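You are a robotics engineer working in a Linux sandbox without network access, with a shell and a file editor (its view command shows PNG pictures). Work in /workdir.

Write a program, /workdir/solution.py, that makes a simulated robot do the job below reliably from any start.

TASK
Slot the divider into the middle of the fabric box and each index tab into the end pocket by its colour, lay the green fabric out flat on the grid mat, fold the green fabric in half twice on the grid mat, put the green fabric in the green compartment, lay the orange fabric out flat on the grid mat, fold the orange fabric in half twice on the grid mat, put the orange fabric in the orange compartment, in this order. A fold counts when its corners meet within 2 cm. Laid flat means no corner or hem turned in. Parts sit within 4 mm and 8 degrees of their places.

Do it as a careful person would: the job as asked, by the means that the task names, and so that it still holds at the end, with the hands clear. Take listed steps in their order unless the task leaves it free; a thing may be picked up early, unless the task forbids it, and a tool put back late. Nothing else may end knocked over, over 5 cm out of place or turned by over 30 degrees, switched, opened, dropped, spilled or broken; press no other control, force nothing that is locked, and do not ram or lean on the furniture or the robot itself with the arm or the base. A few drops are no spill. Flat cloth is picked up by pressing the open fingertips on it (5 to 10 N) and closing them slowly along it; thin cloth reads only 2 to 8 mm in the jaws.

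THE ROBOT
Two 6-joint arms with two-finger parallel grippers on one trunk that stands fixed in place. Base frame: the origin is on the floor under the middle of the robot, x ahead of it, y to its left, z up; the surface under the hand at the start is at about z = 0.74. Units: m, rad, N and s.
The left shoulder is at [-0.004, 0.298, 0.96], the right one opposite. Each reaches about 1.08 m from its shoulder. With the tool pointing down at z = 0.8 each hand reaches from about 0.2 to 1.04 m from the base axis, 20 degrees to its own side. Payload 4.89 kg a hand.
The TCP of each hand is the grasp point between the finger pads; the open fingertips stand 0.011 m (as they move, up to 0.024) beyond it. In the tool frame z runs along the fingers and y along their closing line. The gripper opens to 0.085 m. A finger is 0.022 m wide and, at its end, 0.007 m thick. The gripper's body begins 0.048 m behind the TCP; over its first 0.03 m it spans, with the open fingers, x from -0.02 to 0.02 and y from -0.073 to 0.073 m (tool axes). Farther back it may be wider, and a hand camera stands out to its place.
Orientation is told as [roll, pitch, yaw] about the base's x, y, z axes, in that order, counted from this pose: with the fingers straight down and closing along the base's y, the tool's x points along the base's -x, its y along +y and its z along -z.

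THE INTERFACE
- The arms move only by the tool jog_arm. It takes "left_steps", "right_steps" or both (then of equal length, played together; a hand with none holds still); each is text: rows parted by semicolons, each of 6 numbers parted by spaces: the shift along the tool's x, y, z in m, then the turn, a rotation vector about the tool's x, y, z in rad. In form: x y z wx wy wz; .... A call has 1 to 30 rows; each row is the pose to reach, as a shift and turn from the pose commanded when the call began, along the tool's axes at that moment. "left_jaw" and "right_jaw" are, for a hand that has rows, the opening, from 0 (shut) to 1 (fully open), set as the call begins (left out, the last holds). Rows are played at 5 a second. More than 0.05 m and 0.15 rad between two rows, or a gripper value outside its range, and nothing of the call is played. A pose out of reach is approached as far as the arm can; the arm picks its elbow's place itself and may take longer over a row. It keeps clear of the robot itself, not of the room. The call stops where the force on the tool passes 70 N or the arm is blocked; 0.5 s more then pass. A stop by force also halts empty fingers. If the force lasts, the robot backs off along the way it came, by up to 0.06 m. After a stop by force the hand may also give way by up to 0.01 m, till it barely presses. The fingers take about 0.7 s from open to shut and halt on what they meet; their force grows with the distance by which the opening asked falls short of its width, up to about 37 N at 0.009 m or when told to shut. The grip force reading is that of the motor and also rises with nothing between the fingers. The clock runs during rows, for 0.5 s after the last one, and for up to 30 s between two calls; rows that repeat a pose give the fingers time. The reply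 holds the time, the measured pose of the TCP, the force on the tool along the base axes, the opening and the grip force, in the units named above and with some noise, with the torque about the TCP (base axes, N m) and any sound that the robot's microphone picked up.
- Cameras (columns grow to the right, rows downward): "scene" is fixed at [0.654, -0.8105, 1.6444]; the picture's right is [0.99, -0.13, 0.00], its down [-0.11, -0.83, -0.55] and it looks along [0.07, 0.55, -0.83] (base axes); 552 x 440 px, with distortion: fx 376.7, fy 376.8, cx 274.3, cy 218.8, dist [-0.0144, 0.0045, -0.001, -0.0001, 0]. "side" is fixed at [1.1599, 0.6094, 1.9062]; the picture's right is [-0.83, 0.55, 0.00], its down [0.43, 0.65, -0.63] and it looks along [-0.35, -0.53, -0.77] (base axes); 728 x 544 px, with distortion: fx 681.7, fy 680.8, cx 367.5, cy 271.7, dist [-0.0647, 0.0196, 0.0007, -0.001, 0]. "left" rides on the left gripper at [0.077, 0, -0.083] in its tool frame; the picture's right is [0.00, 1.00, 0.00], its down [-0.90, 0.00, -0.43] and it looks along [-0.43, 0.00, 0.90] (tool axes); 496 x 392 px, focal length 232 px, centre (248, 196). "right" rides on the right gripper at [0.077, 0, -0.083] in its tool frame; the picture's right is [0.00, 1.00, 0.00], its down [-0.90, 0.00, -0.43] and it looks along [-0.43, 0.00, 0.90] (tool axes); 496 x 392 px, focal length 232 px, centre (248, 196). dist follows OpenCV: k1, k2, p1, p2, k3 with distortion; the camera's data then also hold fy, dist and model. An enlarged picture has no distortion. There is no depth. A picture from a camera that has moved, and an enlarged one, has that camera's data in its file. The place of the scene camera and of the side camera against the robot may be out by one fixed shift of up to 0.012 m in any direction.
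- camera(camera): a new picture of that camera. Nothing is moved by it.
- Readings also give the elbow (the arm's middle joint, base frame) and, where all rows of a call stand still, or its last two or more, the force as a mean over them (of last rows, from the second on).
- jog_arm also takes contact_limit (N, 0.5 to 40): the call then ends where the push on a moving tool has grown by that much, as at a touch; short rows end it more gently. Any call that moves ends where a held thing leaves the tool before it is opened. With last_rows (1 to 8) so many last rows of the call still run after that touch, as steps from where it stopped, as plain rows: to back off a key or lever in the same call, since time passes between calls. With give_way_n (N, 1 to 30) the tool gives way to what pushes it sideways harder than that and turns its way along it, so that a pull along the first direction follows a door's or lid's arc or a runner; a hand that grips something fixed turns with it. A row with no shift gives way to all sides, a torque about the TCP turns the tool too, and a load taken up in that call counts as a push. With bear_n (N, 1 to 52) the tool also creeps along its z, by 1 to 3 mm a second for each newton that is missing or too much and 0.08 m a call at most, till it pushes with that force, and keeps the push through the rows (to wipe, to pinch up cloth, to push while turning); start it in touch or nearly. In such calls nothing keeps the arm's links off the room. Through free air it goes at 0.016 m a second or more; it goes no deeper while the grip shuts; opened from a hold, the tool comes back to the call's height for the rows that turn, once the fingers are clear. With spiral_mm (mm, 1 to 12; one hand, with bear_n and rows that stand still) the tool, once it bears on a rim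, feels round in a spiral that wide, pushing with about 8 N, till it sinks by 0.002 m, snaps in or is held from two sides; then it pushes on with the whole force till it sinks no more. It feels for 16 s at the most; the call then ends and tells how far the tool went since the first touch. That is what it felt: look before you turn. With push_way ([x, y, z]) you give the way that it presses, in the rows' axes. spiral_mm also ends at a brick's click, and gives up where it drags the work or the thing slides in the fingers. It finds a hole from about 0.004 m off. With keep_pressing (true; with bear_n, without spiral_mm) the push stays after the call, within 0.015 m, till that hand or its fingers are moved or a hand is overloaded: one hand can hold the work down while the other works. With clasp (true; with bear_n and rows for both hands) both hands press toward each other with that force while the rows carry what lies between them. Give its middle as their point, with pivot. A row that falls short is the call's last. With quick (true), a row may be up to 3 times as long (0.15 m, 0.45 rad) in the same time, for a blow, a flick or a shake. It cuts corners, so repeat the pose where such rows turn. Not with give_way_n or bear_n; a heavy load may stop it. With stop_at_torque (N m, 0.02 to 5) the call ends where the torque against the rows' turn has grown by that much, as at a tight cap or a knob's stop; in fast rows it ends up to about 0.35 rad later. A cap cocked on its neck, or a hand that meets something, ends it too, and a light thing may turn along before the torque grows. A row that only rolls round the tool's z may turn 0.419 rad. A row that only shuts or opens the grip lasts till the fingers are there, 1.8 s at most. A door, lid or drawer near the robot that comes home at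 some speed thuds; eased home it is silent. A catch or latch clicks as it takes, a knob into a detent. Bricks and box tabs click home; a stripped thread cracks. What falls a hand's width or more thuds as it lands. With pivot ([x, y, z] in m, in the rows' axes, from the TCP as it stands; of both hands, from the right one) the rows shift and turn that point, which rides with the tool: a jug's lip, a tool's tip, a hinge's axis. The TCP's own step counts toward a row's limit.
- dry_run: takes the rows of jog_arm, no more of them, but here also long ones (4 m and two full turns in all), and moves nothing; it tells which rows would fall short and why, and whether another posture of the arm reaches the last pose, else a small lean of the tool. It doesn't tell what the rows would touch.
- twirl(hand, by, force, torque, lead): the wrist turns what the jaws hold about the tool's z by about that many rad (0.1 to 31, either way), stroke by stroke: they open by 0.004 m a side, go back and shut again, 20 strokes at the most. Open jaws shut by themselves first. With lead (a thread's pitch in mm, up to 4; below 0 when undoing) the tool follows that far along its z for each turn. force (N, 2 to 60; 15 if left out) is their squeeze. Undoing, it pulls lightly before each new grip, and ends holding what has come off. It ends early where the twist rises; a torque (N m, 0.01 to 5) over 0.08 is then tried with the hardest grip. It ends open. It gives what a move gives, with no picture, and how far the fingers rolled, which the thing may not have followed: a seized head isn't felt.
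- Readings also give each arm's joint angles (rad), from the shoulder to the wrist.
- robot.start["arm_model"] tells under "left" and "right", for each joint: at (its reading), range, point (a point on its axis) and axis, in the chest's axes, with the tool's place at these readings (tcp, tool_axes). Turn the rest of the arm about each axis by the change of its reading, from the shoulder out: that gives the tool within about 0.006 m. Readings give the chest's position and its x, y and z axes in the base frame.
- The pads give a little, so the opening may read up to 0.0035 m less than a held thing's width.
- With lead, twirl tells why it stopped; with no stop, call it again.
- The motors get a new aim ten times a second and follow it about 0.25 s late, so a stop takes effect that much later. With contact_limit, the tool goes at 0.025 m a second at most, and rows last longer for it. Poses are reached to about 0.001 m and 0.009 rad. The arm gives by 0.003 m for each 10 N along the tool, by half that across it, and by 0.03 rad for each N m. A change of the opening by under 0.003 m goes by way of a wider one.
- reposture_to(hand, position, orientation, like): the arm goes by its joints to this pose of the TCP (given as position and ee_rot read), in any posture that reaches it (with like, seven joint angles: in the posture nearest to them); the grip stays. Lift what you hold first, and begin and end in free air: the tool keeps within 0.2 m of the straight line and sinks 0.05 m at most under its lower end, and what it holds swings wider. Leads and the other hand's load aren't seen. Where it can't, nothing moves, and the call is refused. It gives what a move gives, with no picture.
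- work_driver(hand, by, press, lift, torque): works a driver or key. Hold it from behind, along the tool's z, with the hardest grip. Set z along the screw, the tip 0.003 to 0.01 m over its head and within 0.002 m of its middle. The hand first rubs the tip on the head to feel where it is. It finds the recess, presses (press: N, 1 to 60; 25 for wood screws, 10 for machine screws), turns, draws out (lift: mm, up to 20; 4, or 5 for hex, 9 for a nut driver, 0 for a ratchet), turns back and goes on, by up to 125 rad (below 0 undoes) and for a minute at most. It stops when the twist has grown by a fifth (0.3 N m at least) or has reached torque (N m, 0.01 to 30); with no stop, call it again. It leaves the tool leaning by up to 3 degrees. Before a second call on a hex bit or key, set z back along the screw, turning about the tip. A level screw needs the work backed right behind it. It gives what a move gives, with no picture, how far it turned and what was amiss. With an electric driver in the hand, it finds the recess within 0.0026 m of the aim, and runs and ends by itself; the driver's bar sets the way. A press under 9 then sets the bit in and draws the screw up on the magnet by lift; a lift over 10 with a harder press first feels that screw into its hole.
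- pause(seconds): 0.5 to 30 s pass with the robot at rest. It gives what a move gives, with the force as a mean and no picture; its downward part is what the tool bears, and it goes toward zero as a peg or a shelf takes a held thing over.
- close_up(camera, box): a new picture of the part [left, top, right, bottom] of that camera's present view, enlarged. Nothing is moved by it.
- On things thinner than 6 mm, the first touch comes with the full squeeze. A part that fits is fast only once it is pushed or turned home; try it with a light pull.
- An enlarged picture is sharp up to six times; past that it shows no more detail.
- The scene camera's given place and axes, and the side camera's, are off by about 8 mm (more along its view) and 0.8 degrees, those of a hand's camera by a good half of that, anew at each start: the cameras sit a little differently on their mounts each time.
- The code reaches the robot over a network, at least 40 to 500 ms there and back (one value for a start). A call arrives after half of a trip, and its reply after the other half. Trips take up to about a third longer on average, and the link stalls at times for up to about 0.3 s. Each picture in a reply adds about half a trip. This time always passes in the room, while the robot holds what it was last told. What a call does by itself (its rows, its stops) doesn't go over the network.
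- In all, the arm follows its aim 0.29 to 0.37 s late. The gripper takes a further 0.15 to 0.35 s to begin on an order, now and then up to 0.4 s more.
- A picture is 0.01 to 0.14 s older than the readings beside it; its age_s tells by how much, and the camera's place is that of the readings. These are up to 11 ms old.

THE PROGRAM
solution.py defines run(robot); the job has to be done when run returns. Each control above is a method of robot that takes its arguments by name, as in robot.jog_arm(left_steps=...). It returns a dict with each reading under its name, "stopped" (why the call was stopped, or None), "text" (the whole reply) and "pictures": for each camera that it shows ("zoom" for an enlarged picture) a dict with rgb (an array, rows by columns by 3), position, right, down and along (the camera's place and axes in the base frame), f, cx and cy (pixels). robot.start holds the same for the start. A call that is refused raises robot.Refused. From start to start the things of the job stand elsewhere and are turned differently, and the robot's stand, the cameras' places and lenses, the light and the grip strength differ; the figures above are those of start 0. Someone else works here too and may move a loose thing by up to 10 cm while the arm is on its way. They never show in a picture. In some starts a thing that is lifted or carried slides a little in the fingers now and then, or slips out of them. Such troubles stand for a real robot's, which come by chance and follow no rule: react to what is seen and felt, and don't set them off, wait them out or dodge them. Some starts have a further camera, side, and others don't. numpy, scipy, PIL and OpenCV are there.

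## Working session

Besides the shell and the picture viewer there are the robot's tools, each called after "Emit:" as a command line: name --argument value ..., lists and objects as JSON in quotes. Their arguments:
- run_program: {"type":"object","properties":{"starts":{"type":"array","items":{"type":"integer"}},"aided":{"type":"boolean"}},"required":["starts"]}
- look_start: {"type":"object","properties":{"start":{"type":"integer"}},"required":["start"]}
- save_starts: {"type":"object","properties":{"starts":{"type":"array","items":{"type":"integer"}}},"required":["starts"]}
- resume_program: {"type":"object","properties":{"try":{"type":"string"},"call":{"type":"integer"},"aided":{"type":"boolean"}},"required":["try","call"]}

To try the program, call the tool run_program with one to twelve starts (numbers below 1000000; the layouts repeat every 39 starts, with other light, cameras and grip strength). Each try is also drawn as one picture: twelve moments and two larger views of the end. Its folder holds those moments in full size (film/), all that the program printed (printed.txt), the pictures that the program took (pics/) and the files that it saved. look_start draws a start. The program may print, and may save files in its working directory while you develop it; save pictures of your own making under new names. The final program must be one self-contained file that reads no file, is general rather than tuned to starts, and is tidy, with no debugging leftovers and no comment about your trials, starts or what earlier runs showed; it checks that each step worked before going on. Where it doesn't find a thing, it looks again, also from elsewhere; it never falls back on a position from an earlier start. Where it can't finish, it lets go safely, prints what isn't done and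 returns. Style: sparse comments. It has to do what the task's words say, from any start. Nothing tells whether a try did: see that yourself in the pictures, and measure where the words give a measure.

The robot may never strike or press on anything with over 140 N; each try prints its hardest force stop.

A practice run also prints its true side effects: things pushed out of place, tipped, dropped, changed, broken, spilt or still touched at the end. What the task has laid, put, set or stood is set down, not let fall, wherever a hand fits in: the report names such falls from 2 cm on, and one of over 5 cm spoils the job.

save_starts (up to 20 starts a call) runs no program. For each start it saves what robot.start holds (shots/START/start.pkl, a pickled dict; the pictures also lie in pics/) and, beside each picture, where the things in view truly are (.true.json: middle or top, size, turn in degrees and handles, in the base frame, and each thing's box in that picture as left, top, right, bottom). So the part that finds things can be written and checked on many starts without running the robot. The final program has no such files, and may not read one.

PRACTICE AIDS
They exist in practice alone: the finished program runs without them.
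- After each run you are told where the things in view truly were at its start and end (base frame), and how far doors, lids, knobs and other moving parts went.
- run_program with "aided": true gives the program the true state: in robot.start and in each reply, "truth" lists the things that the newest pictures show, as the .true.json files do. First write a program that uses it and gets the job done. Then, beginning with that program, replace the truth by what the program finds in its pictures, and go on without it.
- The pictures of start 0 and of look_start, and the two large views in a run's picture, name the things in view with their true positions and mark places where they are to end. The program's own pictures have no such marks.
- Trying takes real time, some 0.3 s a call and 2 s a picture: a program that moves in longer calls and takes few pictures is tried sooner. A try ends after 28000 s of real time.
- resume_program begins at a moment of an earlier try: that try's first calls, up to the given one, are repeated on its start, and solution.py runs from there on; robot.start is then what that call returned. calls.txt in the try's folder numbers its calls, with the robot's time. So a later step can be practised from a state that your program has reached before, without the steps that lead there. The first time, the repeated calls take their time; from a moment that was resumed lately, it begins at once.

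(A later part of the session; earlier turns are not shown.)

```bash
cd /workdir; wc -l src/*.py; for n in 200 201 203 208 211; do echo "=== $n"; grep -E 'FLAT|FOLD|clamp|turned|TROUB|LOST|STOW|OFF|nipped' runs/031_start$n/notes.txt | cut -c1-200; done
```

```text
   299 src/00_core.py
   306 src/10_vision.py
   191 src/20_solids.py
   136 src/22_loose.py
   284 src/30_cloth.py
   133 src/35_cell.py
   536 src/38_fitter.py
   626 src/40_fabric.py
    27 src/50_job.py
    70 src/dev.py
    59 src/dev2.py
  2667 total
=== 200
[174 351 #38] OFF left 0.0061 0.008 stopped in row 2 (right hand): the held thing left the tool; the commanded pose is now the measured one
[174 351 #38] OFF right 0.0051 0.006 stopped in row 2 (right hand): the held thing left the tool; the commanded pose is now the measured one
[179 361 #38] TROUBLE the pinch missed the green fabric
[249 497 #53] cloth 0.0584 [8. 2. 6. 4. 7. 8.] FLAT
[260 516 #56] FOLD0 green [11. -4.  7.  8.] True [[35, -70], [27, 164], [-209, 165], [-206, -76]]
[260 516 #56] clamp left 13.8 [ 1.2  -0.17]
[260 516 #56] clamp right 15.1 [ 1.02 -0.35]
[264 529 #56] clamped True None 1.6 1.8
[265 535 #56] turned 1.6 1.8
[273 546 #59] FOLD1 green [13.  8.  6. 12.] True [[32, -70], [34, 162], [-92, 171], [-87, -78]]
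[284 567 #62] FOLD1 green [ 9.  3.  5. 10.] True [[31, -25], [33, 97], [-202, 107], [-213, -13]]
[295 584 #65] FOLD1 green [17.  4.  6.  9.] True [[30, -21], [30, 100], [-199, 106], [-215, -14]]
[306 602 #68] FOLD1 green [19.  4.  5.  9.] True [[28, -20], [27, 102], [-199, 107], [-216, -14]]
[317 619 #71] FOLD1 green [21.  4.  5.  8.] True [[27, -18], [25, 103], [-198, 107], [-215, -14]]
[328 636 #74] FOLD1 green [25.  4.  5.  9.] False [[25, -18], [22, 104], [-197, 106], [-215, -14]]
[521 1053 #104] cloth 0.0588 [7. 1. 4. 3. 5. 5.] FLAT
[532 1071 #107] FOLD0 green [14. -2.  7.  5.] True [[32, -65], [31, 168], [-205, 166], [-199, -77]]
[532 1071 #107] clamp left 11.9 [ 1.2  -0.17]
[532 1071 #107] clamp right 14.5 [ 1.02 -0.35]
[536 1084 #107] clamped True None 1.5 1.7
[537 1090 #107] turned 1.5 1.7
[545 1101 #110] FOLD1 green [1. 3. 4. 9.] True [[32, -73], [31, 171], [-89, 171], [-90, -74]]
[556 1124 #113] FOLD1 green [2. 3. 5. 8.] True [[32, -27], [39, 93], [-207, 106], [-211, -13]]
[556 1124 #113] clamp right 12.4 [ 1.2  -0.35]
[560 1136 #113] clamped True None 1.8
[561 1142 #113] turned 1.8
[569 1155 #116] FOLD2 green [-1.  5.  3. 16.] True [[42, -29], [50, 96], [-77, 99], [-84, -23]]
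[578 1172 #117] nipped 6.7
[586 1192 #118] STOWED green None None [126. 135.] 0.88 True
[605 1229 #123] TROUBLE the pinch missed the orange fabric
=== 201
[90 125 #24] TROUBLE the divider does not go into its seat
[340 529 #100] TROUBLE the seat of the orange index tab is out of reach
[425 653 #120] TROUBLE the orange index tab does not go into its seat
[583 951 #153] cloth 0.0577 [13.  3.  8.  3.  7.  7.] FLAT
[594 967 #156] cloth 0.0581 [11.  0.  7.  2.  9.  9.] FLAT
[605 985 #159] FOLD0 green [15.  2. 10.  8.] True [[34, -68], [28, 164], [-202, 166], [-206, -81]]
[605 985 #159] clamp left 13.0 [ 1.2  -0.17]
[605 985 #159] clamp right 12.3 [ 0.99 -0.35]
[609 997 #159] clamped True None 1.6 1.9
[610 1003 #159] turned 1.6 1.9
[618 1013 #162] FOLD1 green [-1.  5.  4. 15.] True [[38, -74], [28, 171], [-91, 166], [-85, -80]]
[629 1033 #165] FOLD1 green [ 6.  4.  5. 15.] True [[29, -29], [41, 93], [-207, 109], [-210, -10]]
[629 1033 #165] clamp right 12.0 [ 1.2  -0.35]
[633 1045 #165] clamped True None 1.8
[634 1051 #165] turned 1.8
[642 1061 #168] FOLD2 green [-1.  5.  4. 20.] True [[39, -32], [48, 93], [-79, 100], [-88, -23]]
[651 1077 #169] nipped 2.4
[659 1096 #170] STOWED green None None [121. 127.] 0.91 True
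[753 1272 #188] cloth 0.0581 [ 8. -2.  5.  2.  3.  5.] FLAT
[764 1290 #191] FOLD0 orange [ 9. -0.  5.  5.] True [[30, -73], [35, 163], [-210, 165], [-208, -76]]
[764 1290 #191] clamp left 10.8 [ 1.2  -0.14]
[764 1290 #191] clamp right 15.4 [ 1.02 -0.35]
[768 1303 #191] clamped True None 1.4 1.7
[769 1309 #191] turned 1.4 1.7
[777 1319 #194] FOLD1 orange [ 7.  6.  7. 12.] True [[32, -74], [35, 165], [-84, 167], [-92, -77]]
[788 1339 #197] FOLD1 orange [ 2.  4.  4. 11.] True [[32, -23], [35, 100], [-212, 106], [-211, -13]]
[788 1339 #197] clamp right 15.0 [ 1.2  -0.35]
[792 1351 #197] clamped True None 1.6
[793 1357 #197] turned 1.6
[801 1367 #200] FOLD2 orange [ 1.  4.  5. 20.] True [[37, -20], [42, 101], [-82, 104], [-88, -22]]
[810 1383 #201] nipped 8.8
[824 1410 #205] STOWED orange None None [128. 146.] 0.70 False
=== 203
[164 278 #39] cloth 0.0578 [10.  1.  5.  6.  4.  8.] FLAT
[175 292 #42] cloth 0.0580 [ 8. -2.  5.  4.  4.  7.] FLAT
[186 308 #45] FOLD0 green [10. -2.  6.  7.] True [[30, -81], [29, 159], [-206, 166], [-207, -77]]
[186 308 #45] clamp left 12.0 [ 1.2  -0.14]
[186 308 #45] clamp right 13.3 [ 1.02 -0.35]
[190 320 #45] clamped True None 1.5 1.6
[191 326 #45] turned 1.5 1.6
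[199 337 #48] FOLD1 green [ 8.  7.  4. 12.] True [[32, -81], [35, 157], [-89, 165], [-85, -87]]
[210 357 #51] FOLD1 green [ 2.  1.  5. 11.] True [[30, -30], [38, 89], [-206, 107], [-213, -12]]
[210 357 #51] clamp right 13.2 [ 1.2  -0.35]
[214 369 #51] clamped True None 1.4
[215 375 #51] turned 2.0
[223 386 #54] FOLD2 green [ 3.  5.  4. 21.] True [[39, -28], [43, 91], [-80, 98], [-88, -26]]
[232 403 #55] nipped 2.8
[240 424 #56] STOWED green None None [125. 126.] 0.88 True
[255 449 #61] OFF right 0.0056 0.007 stopped in row 2 (right hand): the held thing left the tool; the commanded pose is now the measured one
[260 457 #61] TROUBLE the pinch missed the orange fabric
[386 707 #79] OFF right 0.0031 0.010 stopped in row 2 (right hand): the held thing left the tool; the commanded pose is now the measured one
[391 716 #79] TROUBLE the pinch missed the orange fabric
[590 1088 #116] cloth 0.0580 [14.  2.  8.  6. 10.  7.] FLAT
[601 1103 #119] FOLD0 orange [15. -0.  8.  7.] True [[29, -76], [35, 154], [-209, 165], [-205, -78]]
[601 1103 #119] clamp left 15.4 [ 1.2  -0.14]
[601 1103 #119] clamp right 13.9 [ 1.02 -0.35]
[605 1116 #119] clamped True None 1.9 1.5
[606 1122 #119] turned 1.9 1.5
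[614 1132 #122] FOLD1 orange [ 4.  6.  5. 14.] True [[35, -83], [32, 158], [-92, 161], [-84, -89]]
[625 1151 #125] FOLD1 orange [ 1.  7.  8. 13.] True [[33, -25], [37, 93], [-207, 108], [-216, -17]]
[625 1151 #125] clamp right 15.0 [ 1.2  -0.35]
[629 1163 #125] clamped True None 1.6
[630 1169 #125] turned 2.3
[638 1179 #128] FOLD2 orange [13. 10.  5. 24.] True [[42, -13], [44, 97], [-82, 104], [-86, -28]]
[647 1194 #129] nipped 9.0
[661 1221 #133] STOWED orange None None [132. 141.] 0.77 False
[671 1243 #133] TROUBLE the pinch missed the orange fabric
[679 1254 #137] STOWED orange None None [130. 142.] 0.75 False
=== 208
[210 380 #52] cloth 0.0565 [ 9. -6.  7.  3.  5.  6.] FLAT
[221 398 #55] FOLD0 green [11. -7.  8.  5.] True [[28, -82], [31, 152], [-204, 163], [-208, -75]]
[221 398 #55] clamp left 12.3 [ 1.2  -0.14]
[221 398 #55] clamp right 11.7 [ 1.02 -0.35]
[225 411 #55] clamped True None 1.7 1.0
[226 417 #55] turned 1.7 1.0
[234 428 #58] FOLD1 green [ 7.  1.  5. 13.] True [[30, -90], [31, 147], [-87, 165], [-88, -81]]
[245 450 #61] FOLD1 green [ 3.  2.  5. 13.] True [[29, -27], [51, 91], [-192, 107], [-212, -10]]
[256 468 #64] FOLD1 green [ 4.  2.  4. 13.] True [[27, -19], [42, 99], [-199, 106], [-216, -13]]
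[267 488 #67] FOLD1 green [ 5.  2.  5. 13.] True [[26, -16], [39, 101], [-201, 106], [-215, -14]]
[278 506 #70] FOLD1 green [ 7.  2.  5. 13.] True [[24, -16], [37, 101], [-201, 105], [-216, -14]]
[289 524 #73] FOLD1 green [ 7.  2.  6. 13.] True [[24, -17], [36, 101], [-203, 105], [-216, -14]]
[300 541 #76] FOLD1 green [ 7.  2.  6. 13.] True [[23, -16], [36, 101], [-202, 105], [-216, -14]]
[311 560 #79] FOLD1 green [ 7.  2.  6. 13.] True [[23, -16], [36, 102], [-203, 105], [-216, -14]]
[322 577 #82] FOLD1 green [ 7.  2.  6. 13.] True [[23, -16], [36, 102], [-203, 105], [-216, -14]]
[333 596 #85] FOLD1 green [ 8.  2.  6. 13.] True [[23, -16], [35, 102], [-202, 105], [-216, -14]]
[344 614 #88] FOLD1 green [ 8.  2.  6. 13.] True [[23, -16], [35, 102], [-203, 106], [-216, -14]]
[355 631 #91] FOLD1 green [ 8.  2.  5. 13.] True [[23, -16], [35, 102], [-203, 105], [-216, -14]]
[366 649 #94] FOLD1 green [ 7.  2.  6. 13.] True [[22, -16], [35, 102], [-203, 105], [-216, -14]]
[377 667 #97] FOLD1 green [ 7.  2.  6. 13.] True [[22, -16], [35, 102], [-203, 105], [-216, -14]]
[388 685 #100] FOLD1 green [ 8.  2.  6. 13.] True [[22, -16], [35, 102], [-203, 105], [-216, -14]]
[399 703 #103] FOLD1 green [ 8.  2.  5. 13.] True [[22, -16], [34, 102], [-203, 105], [-216, -14]]
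[410 721 #106] FOLD1 green [ 8.  2.  6. 13.] True [[22, -15], [34, 103], [-203, 105], [-216, -15]]
[421 739 #109] FOLD1 green [ 8.  2.  6. 13.] True [[22, -16], [33, 102], [-204, 105], [-216, -15]]
[432 759 #112] FOLD1 green [ 8.  2.  6. 13.] True [[22, -15], [33, 103], [-204, 105], [-216, -14]]
[443 777 #115] FOLD1 green [ 8.  2.  7. 13.] True [[22, -15], [33, 102], [-204, 105], [-216, -15]]
[454 795 #118] FOLD1 green [ 8.  2.  7. 13.] True [[21, -15], [34, 102], [-204, 105], [-217, -15]]
[465 813 #121] FOLD1 green [ 8.  2.  6. 13.] True [[21, -15], [33, 103], [-204, 105], [-216, -14]]
[476 830 #124] FOLD1 green [ 8.  2.  6. 13.] True [[22, -15], [33, 103], [-204, 105], [-216, -14]]
[487 848 #127] FOLD1 green [ 8.  2.  6. 13.] True [[21, -15], [34, 103], [-204, 105], [-216, -14]]
[498 866 #130] FOLD1 green [ 8.  2.  6. 13.] True [[21, -15], [33, 103], [-204, 105], [-216, -14]]
[509 884 #133] FOLD1 green [ 8.  2.  5. 13.] True [[22, -15], [33, 103], [-204, 105], [-216, -14]]
[520 902 #136] FOLD1 green [ 8.  2.  7. 13.] True [[22, -15], [33, 103], [-204, 105], [-216, -15]]
[531 920 #139] FOLD1 green [ 8.  2.  7. 13.] True [[21, -15], [33, 103], [-204, 105], [-216, -14]]
[542 937 #142] FOLD1 green [ 8.  2.  6. 13.] True [[21, -15], [33, 102], [-204, 105], [-216, -14]]
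[553 955 #145] FOLD1 green [ 8.  2.  6. 13.] True [[20, -15], [33, 103], [-204, 105], [-216, -14]]
[564 973 #148] FOLD1 green [ 8.  2.  6. 13.] True [[21, -15], [33, 103], [-204, 106], [-216, -14]]
[575 991 #151] FOLD1 green [ 8.  2.  6. 13.] True [[21, -15], [33, 103], [-204, 105], [-216, -14]]
[586 1009 #154] FOLD1 green [ 8.  2.  6. 13.] True [[21, -15], [33, 103], [-204, 105], [-216, -14]]
[598 1028 #157] FOLD1 green [ 9.  3.  6. 13.] True [[20, -15], [33, 102], [-204, 105], [-216, -15]]
[609 1045 #160] FOLD1 green [ 8.  3.  6. 13.] True [[21, -15], [33, 103], [-204, 105], [-216, -15]]
[620 1063 #163] FOLD1 green [ 9.  2.  6. 13.] True [[20, -15], [33, 103], [-204, 106], [-216, -14]]
[631 1081 #166] FOLD1 green [ 8.  3.  7. 13.] True [[21, -15], [32, 103], [-204, 105], [-216, -15]]
[642 1099 #169] FOLD1 green [ 9.  3.  7. 13.] True [[21, -15], [32, 103], [-204, 105], [-216, -15]]
[653 1117 #172] FOLD1 green [ 9.  3.  7. 13.] True [[20, -15], [32, 103], [-205, 106], [-216, -15]]
[653 1117 #172] clamp right 14.7 [ 1.2  -0.35]
[657 1129 #172] clamped True None 1.7
[658 1135 #172] turned 1.7
[666 1146 #175] FOLD2 green [ 5.  7.  4. 16.] True [[43, -4], [34, 113], [-85, 108], [-86, -20]]
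[675 1164 #176] nipped 8.1
[683 1185 #177] STOWED green None None [120. 123.] 0.91 True
[702 1217 #182] TROUBLE the pinch missed the orange fabric
[739 1292 #188] TROUBLE the pinch missed the orange fabric
=== 211
[153 254 #38] cloth 0.0590 [ 4. -3.  4.  3.  4.  7.] FLAT
[164 270 #41] cloth 0.0591 [ 6. -0.  4.  3.  3.  7.] FLAT
[175 285 #44] FOLD0 green [12. -1.  6.  8.] True [[33, -77], [32, 164], [-201, 166], [-202, -78]]
[175 285 #44] clamp left 12.1 [ 1.2  -0.14]
[175 285 #44] clamp right 14.0 [ 1.02 -0.35]
[179 296 #44] clamped True None 1.5 1.8
[180 302 #44] turned 1.5 1.8
[188 313 #47] FOLD1 green [-1.  4.  3. 11.] True [[42, -80], [30, 165], [-92, 165], [-80, -83]]
[199 334 #50] FOLD1 green [-0.  4.  4. 11.] True [[35, -27], [44, 94], [-201, 107], [-210, -13]]
[210 350 #53] FOLD1 green [-0.  4.  4. 11.] True [[34, -22], [41, 99], [-204, 106], [-211, -14]]
[210 350 #53] clamp right 12.5 [ 1.2  -0.35]
[214 361 #53] clamped True None 1.8
[215 367 #53] turned 1.8
[223 376 #56] FOLD2 green [ 1. 10.  6. 16.] True [[54, -25], [48, 102], [-73, 106], [-78, -19]]
[232 392 #57] nipped 2.5
[240 410 #58] STOWED green None None [121. 123.] 0.92 True
[312 546 #69] OFF left 0.0080 0.008 None
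[553 1006 #105] cloth 0.0553 [16. -7.  6.  6.  8.  8.] FLAT
[564 1021 #108] cloth 0.0549 [16. -8.  7.  6.  8.  9.] FLAT
[575 1036 #111] FOLD0 orange [19. -7.  7.  7.] True [[20, -85], [24, 148], [-202, 164], [-213, -74]]
[575 1036 #111] clamp left 13.7 [ 1.2  -0.17]
[575 1036 #111] clamp right 13.7 [ 1.02 -0.35]
[579 1049 #111] clamped True None 1.9 1.5
[580 1054 #111] turned 1.9 1.5
[588 1064 #114] FOLD1 orange [13.  4.  5. 14.] True [[36, -86], [17, 145], [-99, 155], [-80, -94]]
[599 1084 #117] FOLD1 orange [ 8.  1.  7. 15.] True [[29, -28], [40, 88], [-196, 106], [-216, -10]]
[610 1099 #120] FOLD1 orange [ 9.  0.  7. 15.] True [[30, -18], [35, 98], [-201, 105], [-215, -12]]
[621 1115 #123] FOLD1 orange [ 9.  0.  7. 14.] True [[28, -17], [34, 99], [-203, 105], [-216, -13]]
[632 1130 #126] FOLD1 orange [ 9. -0.  7. 15.] True [[29, -17], [33, 99], [-203, 105], [-216, -12]]
[643 1147 #129] FOLD1 orange [ 8.  0.  7. 14.] True [[29, -17], [34, 99], [-203, 105], [-215, -13]]
[654 1162 #132] FOLD1 orange [ 9. -0.  7. 15.] True [[29, -17], [34, 99], [-203, 105], [-215, -12]]
[665 1177 #135] FOLD1 orange [ 8.  0.  7. 14.] True [[29, -17], [34, 99], [-203, 105], [-216, -13]]
[676 1192 #138] FOLD1 orange [ 8. -1.  7. 13.] True [[29, -17], [34, 100], [-203, 105], [-215, -12]]
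[687 1207 #141] FOLD1 orange [ 9. -0.  7. 14.] True [[30, -17], [33, 99], [-203, 104], [-215, -13]]
[698 1222 #144] FOLD1 orange [ 9.  0.  7. 13.] True [[29, -17], [33, 99], [-203, 105], [-216, -12]]
[709 1238 #147] FOLD1 orange [ 9. -0.  7. 15.] True [[29, -17], [34, 99], [-202, 105], [-215, -12]]
[720 1254 #150] FOLD1 orange [ 8. -0.  8. 15.] True [[29, -17], [34, 99], [-203, 105], [-216, -12]]
[731 1269 #153] FOLD1 orange [ 9. -1.  7. 14.] True [[29, -17], [33, 99], [-203, 105], [-215, -12]]
[742 1284 #156] FOLD1 orange [ 8. -1.  7. 14.] True [[29, -17], [33, 99], [-203, 105], [-215, -12]]
[753 1299 #159] FOLD1 orange [ 9.  0.  7. 13.] True [[29, -17], [33, 99], [-203, 105], [-216, -12]]
[764 1314 #162] FOLD1 orange [10.  1.  7. 14.] True [[29, -17], [33, 99], [-203, 105], [-216, -12]]
[775 1328 #165] FOLD1 orange [ 9. -0.  7. 15.] True [[29, -17], [33, 100], [-203, 105], [-216, -12]]
[786 1343 #168] FOLD1 orange [ 9. -0.  7. 14.] True [[29, -16], [34, 99], [-203, 105], [-215, -12]]
[797 1358 #171] FOLD1 orange [ 9. -0.  7. 14.] True [[30, -17], [33, 100], [-203, 105], [-215, -12]]
[808 1374 #174] FOLD1 orange [ 9. -0.  7. 14.] True [[29, -16], [34, 100], [-203, 105], [-215, -12]]
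[819 1390 #177] FOLD1 orange [ 8. -0.  7. 14.] True [[29, -16], [33, 99], [-203, 105], [-215, -12]]
[830 1407 #180] FOLD1 orange [ 9. -0.  7. 15.] True [[29, -16], [32, 100], [-203, 105], [-215, -12]]
[841 1422 #183] FOLD1 orange [10.  1.  7. 14.] True [[30, -16], [33, 100], [-202, 105], [-216, -12]]
[852 1439 #186] FOLD1 orange [ 9. -0.  7. 14.] True [[28, -16], [33, 100], [-203, 104], [-216, -13]]
[863 1455 #189] FOLD1 orange [ 9. -0.  7. 14.] True [[28, -16], [33, 100], [-203, 105], [-216, -12]]
[874 1470 #192] FOLD1 orange [ 9.  0.  7. 14.] True [[29, -16], [33, 100], [-203, 105], [-216, -12]]
[885 1485 #195] FOLD1 orange [ 9.  0.  7. 15.] True [[29, -16], [32, 99], [-203, 105], [-216, -13]]
[896 1500 #198] FOLD1 orange [ 9.  0.  8. 14.] True [[29, -16], [33, 100], [-203, 104], [-216, -13]]
[907 1514 #201] FOLD1 orange [ 9.  0.  8. 14.] True [[30, -16], [34, 100], [-202, 105], [-216, -12]]
```

```bash
cd /workdir; cat src/40_fabric.py
```

```text
# ---------------------------------------------------------------- handling the fabrics

PLEAT = 0.034
HOLDING = 0.00055
DRAW = 0.045
BACK = 0.012
OPENINGS = (0.036, 0.05, 0.059, 0.066, 0.072, 0.077)
ROCK = 0.03
PRESS = 7
COMPARTMENTS = {'green': (-0.086, 0.0, 0.006), 'orange': (0.086, 0.0, 0.006)}
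NIP = np.linspace(0.036, 0.0, 5)
JUT = 0.021
GAPE = 0.055
FOLDED = [Rectangle(SIDE, SIDE, 0.04, 0.018, 0.022), Rectangle(SIDE, 0.118, 0.024, 0.009, 0.016), Rectangle(0.122, 0.122, 0.018, 0.011, 0.015)]


class Grip:
    """One hand's pinch: the fingers close along 'inward', which points to the bulk of the cloth."""

    def __init__(self, arm, point, inward, side, tilt=0.0):
        self.arm, self.point, self.inward, self.side, self.tilt = arm, point, inward, side, tilt
        self.table, self.roll = point[2], 0.0

    def start(self):
        self.roll = 0.0
        return self.pose(self.point, self.inward)

    def pose(self, point, inward, draw=0.0, spare=1.0):
        """The fingertips at a point, leant out no more than the reach asks; None if that does not help."""
        out, down = self.arm.outward(point), point[2] < self.table + 0.04
        axis = inward * np.sign(np.cross(out, inward)[2]) if down else np.cross(UP, out)
        for lean in (0.0, 0.08, 0.16, 0.25, 0.35) + (() if down else (0.5, 0.65, 0.8)):
            R = turn(-axis * lean) @ leaning(self.side * inward) @ turn([0.0, self.tilt, 0.0])
            p = point - R @ [-0.009 * np.clip(R[2, 0] / 0.2, -1, 1), 0, FINGERTIP]
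            beyond = (0.06 * UP + 0.012 * out if down else 0.025 * out) - draw * inward * (inward @ out < 0)
            q = self.arm.solve(p + spare * beyond, R, any_roll=True)
            if q is not None:
                self.roll += wrap(q[5] - self.roll)
                return p, turn(self.arm.forward(q)[3][5] * (np.clip(self.roll, -2.85, 2.85) - self.roll)) @ R
        return None

    def nipping(self, opening):
        """The pose with one fingertip on the point and the other, a little lower, outside it."""
        R = turn(np.cross(self.inward, UP) * 0.0015 / (max(opening, 0.008) + 0.007)) @ self.start()[1]
        return self.point - self.side * R[:, 1] * opening / 2 - FINGERTIP * R[:, 2], R


class Clamp:
    """One hand's way under an edge that juts out over the table's lip, and on with it to the opposite edge."""

    def __init__(self, arm, side, lip, goal, lean):
        self.arm, self.side = arm, side
        tips = lip.place([[-0.032, 0, 0.035], [-0.03, 0, -0.028], [-0.006, 0, -0.028], [0.002, 0, -0.028], [0.002, 0, -0.012], [0, 0, 0.002]])
        self.approach, lean = self.pitched(tips, lip.R[:, 0], lean, GAPE)
        angles = np.radians([28, 48, 70, 90, 115, 140, 158, 180])
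        shares, heights = (1 - np.cos(angles)) / 2, np.maximum(0.4 * norm(goal.p - lip.p) * np.sin(angles), 0.012)
        self.arc = [self.pitched([lip.p + s * (goal.p - lip.p) + z * UP], unit((1 - s) * lip.R[:, 0] + s * goal.R[:, 0]), pitch)[0][0]
                    for s, z, pitch in zip(shares, heights, np.interp(angles, [0.2, 2.4], [lean, -0.35]))]

    def pitched(self, tips, way, wanted, opening=0.0):
        """The poses with the lower fingertip at these points and the fingers leant along the way, and the lean that the reach allows."""
        for lean in wanted + np.sign(0.5 - wanted) * np.arange(0.0, 0.5, 0.03):
            R = tool_frame(way * np.sin(lean) - UP * np.cos(lean), self.side * (way * np.cos(lean) + UP * np.sin(lean)))
            poses = [(tip + self.side * R[:, 1] * opening / 2 - finger_reach(opening) * R[:, 2], R) for tip in tips]
            joints = [self.arm.solve(p + 0.008 * self.arm.outward(p), R) for p, _ in poses]
            if all(q is not None and q[3] < self.arm.limits[3, 1] - 0.28 for q in joints):
                return poses, lean
        raise Trouble('the fold is out of reach')


class Course:
    """The way on which two hands lift a sheet and lay it down, so that it trails behind them; 'end' is their last place."""

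    def __init__(self, grips, end, lead, hang, square, brink=None):
        left, right = (grips[hand].point for hand in HANDS)
        self.span, self.end, self.lead, self.hang, self.brink = norm(left - right), end, lead, hang, brink
        self.start = Frame.flat((left + right) / 2, bearing(left - right) - np.pi / 2)
        self.inwards = {hand: grips[hand].inward @ self.start.R for hand in HANDS}
        if square:
            self.inwards = {hand: unit(np.round(way * 0.6) + 0.1 * way) for hand, way in self.inwards.items()}

    def station(self, frame):
        left = min(self.span / 2, SIDE / 2 - MARGIN)
        return {hand: (frame.place([0, v, 0]), frame.R @ self.inwards[hand]) for hand, v in zip(HANDS, (left, left - self.span))}

    def before_end(self, *steps):
        return [self.station(self.end.nudged([-self.lead * s, 0, z, 0, 0, 0])) for s, z in steps]

    def rising(self, height):
        shift, swing = self.end.place([-self.lead * 0.6 * self.hang, 0, 0]) - self.start.p, rotvec(self.start.R.T @ self.end.R)
        return [self.station(Frame(self.start.p + s * shift + z * height * UP, self.start.R @ turn(s * swing)))
                for s, z in ((0.1, 0.45), (0.4, 0.8), (0.7, 0.95), (1.0, 1.0))]

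    def sinking(self):
        hang = self.hang
        if self.brink:
            return self.before_end((self.brink + 0.04, hang + 0.03), (self.brink + 0.04, 0.08), (self.brink - 0.06, 0.055), (0.03, 0.042))
        return self.before_end((1.15 * hang + 0.035, hang + 0.03), (1.15 * hang + 0.01, hang - 0.01), (0.5 * hang, 0.55 * hang), (0.03, 0.042))

    def landing(self, draw):
        return [{hand: place + (draw,) for hand, place in self.before_end((-BACK, 0.026))[0].items()}]

    def checkpoints(self, draw=0.0):
        return self.rising(self.hang + 0.06)[:2] + self.sinking()[::3] + self.landing(draw)


class Fabric:
    """Spreads one fabric on the mat, folds it and puts it away."""

    def __init__(self, cell, colour):
        self.cell, self.body, self.eyes, self.mat, self.colour = cell, cell.body, cell.eyes, cell.mat, colour
        self.held, self.left_at = {}, [self.mat.p]
        self.areas, self.remedies = [], []
        self.folds, self.extent, self.failures = None, None, 0

    def on_mat(self, u, v, angle=0.0):
        return self.mat.nudged([u, v, 0, 0, 0, angle])

    def tip(self, hand):
        p, R = self.body.pose(hand)
        return p + FINGERTIP * R[:, 2]

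    def look_down(self, near, points, slant=0.0):
        pose = self.eyes.aimed('right', near, 0.1 * self.body.arms['right'].outward(near) + slant - UP, 0.42, self.mat.R[:, 1])
        self.body.travel({'right': pose, 'left': self.cell.park('left')}, {hand: FULL_OPEN for hand in HANDS})
        return self.eyes.look('right', points, 0.03)

    def survey(self, near):
        """The fabric from above, with its relief; looks again, and elsewhere, till all of it is in the picture."""
        for attempt in range(4):
            near = at_height(near, self.mat.p[2])
            view = self.look_down(near, near + rectangle(0.15, 0.17, 0.05)[0] @ self.mat.R.T)
            try:
                cloth = Cloth(view, self.colour, near + 0.002 * UP, free=self.cell.free)
            except Trouble:
                near = self.cell.find_heap(self.colour)
                continue
            if cloth.seen.all() or attempt >= 2:
                cloth.add_relief([view] + [self.look_down(near, cloth.edge, 0.28 * way) for way in self.mat.R.T[1::-1]], self.mat)
                return cloth
            near = cloth.middle
        raise Trouble('the %s fabric is not in view' % self.colour)

    def rate(self, grips, stations):
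        """How well these grips can be taken and carried through the stations; None if they cannot."""
        score, trial = 0.0, {hand: copy.copy(grip) for hand, grip in grips.items()}
        for station in [None] + stations:
            poses = {hand: grip.pose(*station[hand]) if station else grip.start() for hand, grip in trial.items()}
            if None in poses.values() or not all(self.cell.clear(*pose) for pose in poses.values()):
                return None
            room = self.body.room(poses) if len(poses) == 2 else 1.0
            if room < 0.012:
                return None
            score += min(room, 0.06) - 0.3 * sum(1 + R[2, 2] for _, R in poses.values())
            score -= sum(0.003 * abs(grip.roll) + 0.2 * max(abs(grip.roll) - 2.7, 0) for grip in trial.values())
        return score

    def choose(self, wanted, plan, tilts=(0.0,), floor=0.0):
        """The best grips for a dict of hand: (point, inward), judged there and at the stations that plan(grips) gives."""
        middle = np.mean([point for point, _ in wanted.values()], axis=0)
        for tilt in tilts:
            options = []
            for sides in itertools.product((1, -1), repeat=len(wanted)):
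                grips = {}
                for side, (hand, (point, inward)) in zip(sides, wanted.items()):
                    away = -np.sign((point - middle) @ leaning(side * inward)[:, 0])
                    grips[hand] = Grip(self.body.arms[hand], at_height(point, self.mat.p[2] + floor), inward, side, tilt * away)
                score = self.rate(grips, plan(grips))
                if score is not None:
                    options.append((score, grips))
            if options:
                return max(options, key=lambda option: option[0])[1]
        return None

    def reachable(self, grips):
        if grips is None:
            raise Trouble('the %s fabric is out of reach' % self.colour)
        return grips

    def press(self, grips, opening):
        """Presses the open fingertips on the cloth."""
        poses = {hand: grip.start() for hand, grip in self.reachable(grips).items()}
        self.body.travel({**{hand: self.cell.park(hand) for hand in HANDS}, **{hand: raised(pose, 0.06) for hand, pose in poses.items()}},
                         dict.fromkeys(grips, opening))
        self.held = dict(grips)
        self.body.sweep({hand: [raised(pose, 0.004)] for hand, pose in poses.items()}, 0.12)
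        self.body.stay(grips, 4, bear_n=PRESS)

    def pinch(self, grips):
        """Closes the pressed fingers along the cloth and lifts a little; puts it back if a hand is empty."""
        body = self.body
        self.press(grips, PLEAT)
        body.stay(grips, 5, 0.0, bear_n=PRESS)
        note('closed', *['%.1f' % (1000 * body.width(h)) for h in grips])
        poses = {hand: body.pose(hand) for hand in grips}
        if self.holds():
            body.sweep({hand: [raised(pose, 0.025)] for hand, pose in poses.items()}, 0.1)
        if not self.holds():
            body.sweep({hand: [raised(pose, 0.003)] for hand, pose in poses.items()}, 0.1)
            self.part(0.05)
            raise Trouble('the pinch missed the %s fabric' % self.colour)

    def nip(self, grips):
        """Pins the cloth with one finger and sweeps its edge up against it with the other."""
        body, ((hand, grip),) = self.body, self.reachable(grips).items()
        poses = [grip.nipping(opening) for opening in NIP]
        body.travel({hand: raised(poses[0], 0.06), other(hand): self.cell.park(other(hand))}, {hand: NIP[0]})
        self.held = dict(grips)
        body.sweep({hand: [raised(poses[0], 0.006)]}, 0.1)
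        body.stay(grips, 6, bear_n=10)
        for (a, A), (b, B), opening in zip(poses, poses[1:], NIP[1:]):
            p, R = body.pose(hand)
            body.play({hand: [(p + s * (b - a), turn(s * rotvec(B @ A.T)) @ R) for s in (0.1, 0.5, 0.9, 1.0)]}, {hand: opening}, bear_n=10)
        body.stay(grips, 2, bear_n=8)
        note('nipped %.1f' % (1000 * body.width(hand)))
        self.check_hold()

    def holds(self):
        return all(self.body.width(hand) > HOLDING for hand in self.held)

    def check_hold(self):
        if not self.holds():
            raise Trouble('the %s fabric is not in the fingers' % self.colour)

    def carry(self, stations, speed=0.2, **options):
        """Takes the held points through stations, each a dict of hand: (point, inward)."""
        routes = {hand: [grip.pose(*s[hand]) or grip.pose(*s[hand], spare=0.0) for s in stations] for hand, grip in self.held.items()}
        if any(pose is None for route in routes.values() for pose in route):
            raise Trouble('the way with the %s fabric is out of reach' % self.colour)
        stopped = self.body.sweep(routes, speed, **options)
        for hand, grip in self.held.items():
            grip.point, grip.inward = stations[-1][hand][:2]
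        self.check_hold()
        if stopped:
            raise Trouble(stopped)

    def part(self, widest, draw=0.6, spread=0.0):
        """Opens the pressed fingers step by step while the hands draw outward, so that the inner fingers push nothing back."""
        body = self.body
        body.stay(self.held, 3, bear_n=10)
        middle = np.mean([self.tip(hand) for hand in self.held], axis=0)
        for opening in OPENINGS:
            step = opening - max(body.jaws[hand] for hand in self.held)
            if step < 0.004 or opening > widest:
                continue
            paths, jaws = {}, {}
            for hand, grip in self.held.items():
                p, R = body.pose(hand)
                shift = -draw * step * grip.side * level(R[:, 1]) + spread * level(self.tip(hand) - middle)
                clear = self.cell.clear(p + shift, R, opening)
                shift *= clear and body.arms[hand].solve(p + shift, R, 0.05) is not None
                paths[hand] = [(p + s * shift, R) for s in (0.1, 0.45, 0.8, 1.0)]
                jaws[hand] = opening if clear else max(body.jaws[hand], 0.02)
            body.play(paths, jaws, bear_n=10)
        self.withdraw()

    def land(self, way):
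        """Sets the held edge down so that it points ahead, and stretches the pleats out."""
        body = self.body
        body.sweep({hand: [(body.pose(hand)[0] - way * BACK - 0.023 * UP, body.pose(hand)[1])] for hand in self.held}, 0.1)
        self.part(0.073, 0.75, 0.0015)

    def smooth(self, flaw):
        """Pins the cloth inside a flaw with one finger and sweeps the flaw out with the other."""
        body, opening = self.body, flaw.astride
        point = flaw.foot + flaw.outward * (opening / 2 if opening else -0.007)
        for hand in ('right', 'left'):
            grips = self.choose({hand: (point, -flaw.outward)}, lambda _: [{hand: (at_height(point, self.mat.p[2]) + 0.04 * flaw.outward, -flaw.outward)}])
            if grips:
                p, R = grips[hand].start()
                tip, rock = p + FINGERTIP * R[:, 2], turn(np.cross(flaw.outward, UP) * (0.0 if opening else ROCK))
                pose = tip + rock @ (p - tip), rock @ R
                body.travel({**{h: self.cell.park(h) for h in HANDS}, hand: raised(pose, 0.05)}, {hand: opening})
                self.held = grips
                body.sweep({hand: [raised(pose, 0.004)]}, 0.12)
                self.part(opening + 0.04 if opening else FULL_OPEN)
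< truncated lines 279-373 >
...* course.end.R[:, 0])

    def hang_out(self, spots):
        """Hangs the fabric from the right hand by its best spot, and trails it across the mat."""
        station = lambda u, v, z: {'right': (self.mat.place([u, v, z]), self.mat.R[:, 1])}
        for spot in sorted(spots, key=lambda spot: -spot.merit):
            grips = self.choose({'right': (spot.point, spot.closing)}, lambda _: [station(-0.05, -0.1, 0.0)])
            if grips:
                break
        note('hang', self.mat.local(spot.point)[:2].round(2), '%.2f' % spot.merit, spot.corner)
        mark([(spot.point, spot.closing)])
        self.pinch(grips)
        grip = self.held['right']
        self.carry([{'right': (grip.point + 0.25 * UP, grip.inward)}, station(-0.05, 0.0, 0.38)], ease=True)
        self.carry([station(-0.06, 0.17, 0.34)], ease=True)
        self.carry([station(-0.06, 0.16, 0.28), station(-0.05, -0.06, 0.06), station(-0.05, -0.11, 0.026)], 0.15)
        self.land(-self.mat.R[:, 1])

    def plan_lay(self, cloth, spots):
        """The grips and the course for the most promising pair of spots that the hands can take."""
        arm, pairs = self.body.arms['left'], []
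        squareness = np.interp(cloth.area, [0.03, 0.05], [0.3, 1.0])
        for left in spots:
            if Grip(arm, left.point, left.closing, 1).start() is None:
                continue
            for right in spots:
                span, line = norm(left.point - right.point), unit(left.point - right.point)
                if span < 0.105 or line @ self.mat.R[:, 1] < -0.15:
                    continue
                ahead = np.array([line[1], -line[0], 0.0])
                side = np.sign((left.bulk + right.bulk + 10 * (cloth.middle - left.point)) @ ahead) or 1.0
                beyond = ((left.point - cloth.edge[::10]) @ ahead * side).max()
                aligned = min(spot.bulk @ unit(side * ahead - sign * line * spot.corner) for spot, sign in ((left, 1), (right, -1)))
                shared = beyond < 0.05 and max(cloth.share_hem(left, right), squareness * (aligned > 0.9))
                score = left.merit + right.merit + min(span, 0.22) * (2.0 + 2.0 * shared) - 0.3 * (span > 0.27)
                score += 0.08 * shared * sum(abs(spot.closing @ line) < 0.5 for spot in (left, right))
                score += 0.3 * (side < 0 and cloth.area > 0.046)
                pairs.append((score - 6 * squareness * max(beyond - 0.04, 0), left, right, shared > 0, -side if beyond < 0.06 else -1.0))
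        tried = []
        for score, left, right, shared, lead in sorted(pairs, key=lambda pair: -pair[0]):
            points, line = np.array([left.point, right.point]), unit(left.point - right.point)
            if sum(np.abs(points - other).max() < 0.03 for other in tried) >= 4:
                continue
            if len(tried) > 60:
                break
            tried.append(points)
            span = norm(points[0] - points[1])
            aside = shared * (left.corner - right.corner) * max(SIDE / 2 - MARGIN - span / 2, 0)
            end = (self.on_mat(0.0, 0.0, 0.08) if lead < 0 else self.on_mat(-0.015, 0.015, 0.18)).nudged([lead * (SIDE / 2 - DEPTH - 0.03), aside, 0, 0, 0, 0])
            brink = self.mat.local(end.p)[0] + self.cell.brink + 0.03 if lead > 0 else None
            course = lambda grips: Course(grips, end, lead, SIDE - (DEPTH + PLEAT / 2 if shared else DEPTH), shared, brink)
            wanted = {hand: (spot.point, spot.closing * np.sign(spot.closing @ (spot.bulk - 0.3 * sign * line)))
                      for hand, spot, sign in zip(HANDS, (left, right), (1, -1))}
            grips = self.choose(wanted, lambda grips: course(grips).checkpoints(0.6 * DRAW), (0.0, 0.2, 0.38))
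            if grips:
                note('pair', '%.2f/%.2f n%d' % (score, max(p[0] for p in pairs), len(tried)), 'hem' * bool(shared), lead, 't%.1f' % abs(grips['left'].tilt),
                     *['%s%s%.2f' % (self.mat.local(s.point)[:2].round(2), 'C' if s.corner else 'd' if s.closing is s.bulk else 'e', s.merit) for s in (left, right)])
                mark([(s.point, s.closing) for s in (left, right)])
                return grips, course(grips)
        return None

    def is_flat(self, cloth):
        """Mere waves are let pass once some smoothing has been tried."""
        return cloth.is_flat(SMOOTH if len(self.remedies) < 2 else FLAT)

    def remedy(self, cloth):
        """What to try next on a fabric that is nearly flat; None once neither scraping nor ironing helps."""
        roughness = cloth.roughness()
        options = [self.iron, self.scrape][::-1 if cloth.flaws()[0].gap > SMOOTH.ear else 1]
        spent = [step for step, before in self.remedies if roughness > 0.8 * before]
        options = [step for step in options if step not in spent and len(self.remedies) < 7]
        self.remedies += [(step, roughness) for step in options[:1]]
        return options[0] if options else None

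    def spread(self, cloth):
        """One step toward a fabric that lies flat on the mat."""
        if self.is_flat(cloth):
            return self.centre(cloth)
        remedy = cloth.is_square() and cloth.flaws() and self.remedy(cloth)
        if remedy:
            return remedy(cloth)
        used = lambda spot: any(norm(spot.point - point) < 0.05 for point in self.left_at)
        spots = [spot._replace(merit=spot.merit - 0.1 * used(spot) + self.cell.chance.uniform(0, 0.05)) for spot in cloth.spots()]
        self.areas, self.remedies = self.areas + [cloth.area] if cloth.area < 0.047 else [], []
        plan = self.plan_lay(cloth, spots) if (np.diff(self.areas) < 0.003).sum() < 3 else None
        if plan:
            return self.lay_out(*plan)
        self.areas = []
        return self.hang_out(spots)

    def ends(self, cloth):
        """The frames at the middles of the near and the far edge; a single layer may droop, so its near edge goes by the far one."""
        corners = sorted(cloth.quad()[0], key=lambda p: p @ self.mat.R[:, 0])
        edges = [sorted(pair, key=lambda p: p @ self.mat.R[:, 1]) for pair in (corners[:2], corners[2:])]
        near, far = (Frame.flat(at_height((a + b) / 2, self.mat.p[2]), bearing(b - a) - np.pi / 2) for a, b in edges)
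        return far.holding(self.extent) if self.folds == 0 else near, far

    def beyond(self, points):
        """How far points are past the table's edge."""
        return -self.cell.brink - self.mat.local(points)[..., 0]

    def juts(self, cloth):
        """Whether the fabric lies lengthwise, with its near end just far enough over the table's edge."""
        near, far = self.ends(cloth)
        return norm(far.p - near.p) > 0.2 and np.abs(self.beyond(near.place([[0, 0.07, 0], [0, -0.07, 0]])) - JUT).max() < 0.007

    def present(self, cloth):
        """Slides the fabric till an end juts out; a folded one is turned by its crease, so that the layers stay together."""
        (near, far), (ahead, aside, _) = self.ends(cloth), self.mat.R.T
        goal = self.on_mat(-self.cell.brink - JUT, np.clip(self.mat.local(self.cell.box.p)[1] - BOX.high[1] - 0.15, -0.02, 0.045))
        spot = near.local((near.p + far.p) / 2)
        if self.folds:
            corners = cloth.quad()[0]
            across, along = sorted(((corners[k + 1] - corners[k] + corners[k - 2] - corners[k - 1]) / 2 for k in (0, 1)), key=norm)
            along *= np.sign(along @ (ahead - aside))
            near, spot = Frame.flat(corners.mean(0) - along / 2, bearing(along)), [norm(along) / 2 - 0.03, 0.016 - norm(across) / 2, 0]
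        swing = wrap(bearing(ahead) - bearing(near.R[:, 0]))
        stops = [(near.place(spot) - 0.04 * aside, 0.15 * swing)] * (swing > 1) + [(goal.place(spot), swing)]
        self.slide(near.place(spot), stops, near.R[:, 0] if self.folds else None)

    def clamp(self, clamps):
        """Brings a finger of each hand up under the jutting edge and shuts them; backs out if a hand is empty."""
        body = self.body
        stage = lambda *steps: {hand: [clamp.approach[i] for i in steps] for hand, clamp in clamps.items()}
        body.travel({hand: clamps[hand].approach[0] if hand in clamps else self.cell.park(hand) for hand in HANDS}, dict.fromkeys(clamps, GAPE))
        body.sweep(stage(1, 2), 0.08)
        under = all(body.is_at(hand, *clamp.approach[2]) for hand, clamp in clamps.items())
        if under and not body.sweep(stage(3, 4, 5), 0.025, contact_limit=5):
            body.stay(clamps, 5, 0.0)
        note('clamped', under, body.now['stopped'], *['%.1f' % (1000 * body.width(hand)) for hand in clamps])
        if not all(HOLDING < body.width(hand) < 0.01 for hand in clamps):
            body.stay(clamps, 4, GAPE)
            body.sweep(stage(2, 1, 0) if under else stage(0), 0.08)
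            raise Trouble('the fingers missed the edge of the %s fabric' % self.colour)
        self.held = clamps

    def fold(self, cloth):
        """Takes the jutting end, a sheet's by both corners, and turns it over onto the far end."""
        body, (near, far), clamps = self.body, self.ends(cloth), {}
        for hand, side, lane, slack in [('right', -1, 0.0, 0.0)] if self.folds else [('left', 1, 0.09, 0.005), ('right', -1, -0.09, 0.005)]:
            bite = self.beyond(near.place([0, lane, 0])) - 0.006 - 0.002 * (self.failures % 3)
            lip, goal = near.nudged([bite, lane, 0, 0, 0, 0]), far.nudged([-bite - slack, lane, 0, 0, 0, 0])
            clamps[hand] = Clamp(body.arms[hand], side, lip, goal, 0.9 if self.failures % 3 else 1.2)
            note('clamp', hand, '%.1f' % (1000 * bite), np.round([np.arcsin(R[:, 2] @ near.R[:, 0]) for _, R in clamps[hand].approach[-1:] + clamps[hand].arc[-1:]], 2))
        if not all(self.cell.clear(*pose) for clamp in clamps.values() for pose in clamp.arc[2:]):
            raise Trouble('something is in the way of the fold')
        self.clamp(clamps)
        body.sweep({hand: clamp.arc for hand, clamp in clamps.items()}, 0.07)
        note('turned', *['%.1f' % (1000 * body.width(hand)) for hand in clamps])
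        self.let_go(0.044)
        self.folds += 1

    def floor(self):
        """The floor of the fabric's compartment, with its second axis pointing away from the mat."""
        box = self.cell.box
        away = -box.R[:, 1] * np.sign(box.local(self.mat.p)[1])
        return Frame.flat(box.place(COMPARTMENTS[self.colour]), bearing(away) - np.pi / 2)

    def stow(self, packet):
        """Hangs the packet from its last fold and draws it over the wall onto the floor of its compartment."""
        self.cell.find_box([self.eyes.look('right')])
        floor, (spine, far) = self.floor(), self.ends(packet)
        inward = level(far.p - spine.p)
        foot = spine.p + 0.024 * inward
        stations = [{'left': (floor.place([0, s, z]), -floor.R[:, 1])}
                    for s, z in ((-0.14, 0.11), (-0.11, 0.11), (-0.06, 0.1), (0.0, 0.055), (0.028, 0.022), (0.04, 0.008))]
        self.nip(self.choose({'left': (foot, inward)}, lambda _: stations[1:2]))
        self.carry([{'left': (foot + s * inward + z * UP, inward)} for s, z in ((0.005, 0.04), (0.025, 0.08), (0.05, 0.115))], 0.1)
        self.carry(stations[:1], ease=True)
        self.carry(stations[1:3], 0.08)
        self.carry(stations[3:], 0.06)
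        self.let_go(0.026)

    def look_in(self):
        """What lies in the compartment; if that is not a neat packet, the box is looked for anew."""
        for attempt in range(2):
            if attempt:
                self.cell.find_box()
            floor = self.floor()
            contents = Contents(self.cell.view_of(floor.p, 0.0, 0.12, 0.36, size=0.14), self.colour, floor)
            if contents.is_neat():
                break
        return contents

    def fetch_back(self, point):
        """Lifts the fabric out of its compartment by a point and trails it across the mat."""
        floor, station = self.floor(), lambda u, v, z: {'left': (self.mat.place([u, v, z]), -self.mat.R[:, 1])}
        point = floor.place(np.clip(floor.local(point), -0.04, 0.04))
        self.pinch(self.choose({'left': (point, -floor.R[:, 1])}, lambda _: [station(-0.04, 0.08, 0.0)], floor=0.006))
        self.carry([{'left': (point + 0.25 * UP, -floor.R[:, 1])}, station(-0.04, -0.06, 0.26)], ease=True)
        self.carry([station(-0.04, -0.06, 0.16), station(-0.04, 0.04, 0.05), station(-0.04, 0.08, 0.012)], 0.15)
        self.let_go()

    def tried(self, step, *arguments):
        """Whether a step went through; if not, the fabric is set down."""
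        try:
            step(*arguments)
            self.failures = 0
        except Trouble as trouble:
            note('TROUBLE', trouble)
            self.failures += 1
            self.set_down()
        return not self.failures

    def is_stowed(self):
        """Whether the packet lies neatly in its compartment; an untidy one is fetched back."""
        for _ in range(3):
            contents = self.look_in()
            report(self, contents, 3)
            if contents.is_neat() or contents.middle is None:
                return contents.is_neat()
            self.folds = None
            if self.tried(self.fetch_back, contents.middle):
                break
        return False

    def advance(self, cloth):
        """Takes the step that the fabric's looks call for; tells whether it is then put away."""
        spoilt = self.folds is not None and not cloth.fits(FOLDED[self.folds])
        if spoilt:
            self.folds = None
        if self.folds is None and self.is_flat(cloth) and self.overhang(cloth) < 0.004:
            near, far = self.ends(cloth)
            self.folds, self.extent = 0, far.relative(near)
        if self.failures % 3 == 2 or spoilt and self.overhang(cloth) > 0.02:
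            self.tried(self.centre, cloth)
        elif self.folds is None:
            self.tried(self.spread, cloth)
        elif self.folds < 2:
            self.tried(self.fold if self.juts(cloth) else self.present, cloth)
        else:
            self.tried(self.stow, cloth)
            return self.is_stowed()
        return False

    def put_away(self):
        """Spreads, folds and stows the fabric, with a look at it before each step."""
        near, lost = None, 0
        for _ in range(80):
            try:
                cloth = self.survey(self.cell.find_heap(self.colour) if near is None else near)
                report(self, cloth, self.folds)
                if self.advance(cloth):
                    return
                near = self.mat.place([-0.015, 0.0, 0.0] if self.folds is None else [-0.07, 0.04, 0.0])
                if self.mat.local(self.left_at[0])[1] < -0.2:
                    near = cloth.middle
            except Trouble as trouble:
                note('LOST', trouble)
                near, lost = None, lost + 1
                self.set_down()
                if lost > 3:
                    raise
        raise Trouble('the %s fabric does not come to lie as it should' % self.colour)
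```

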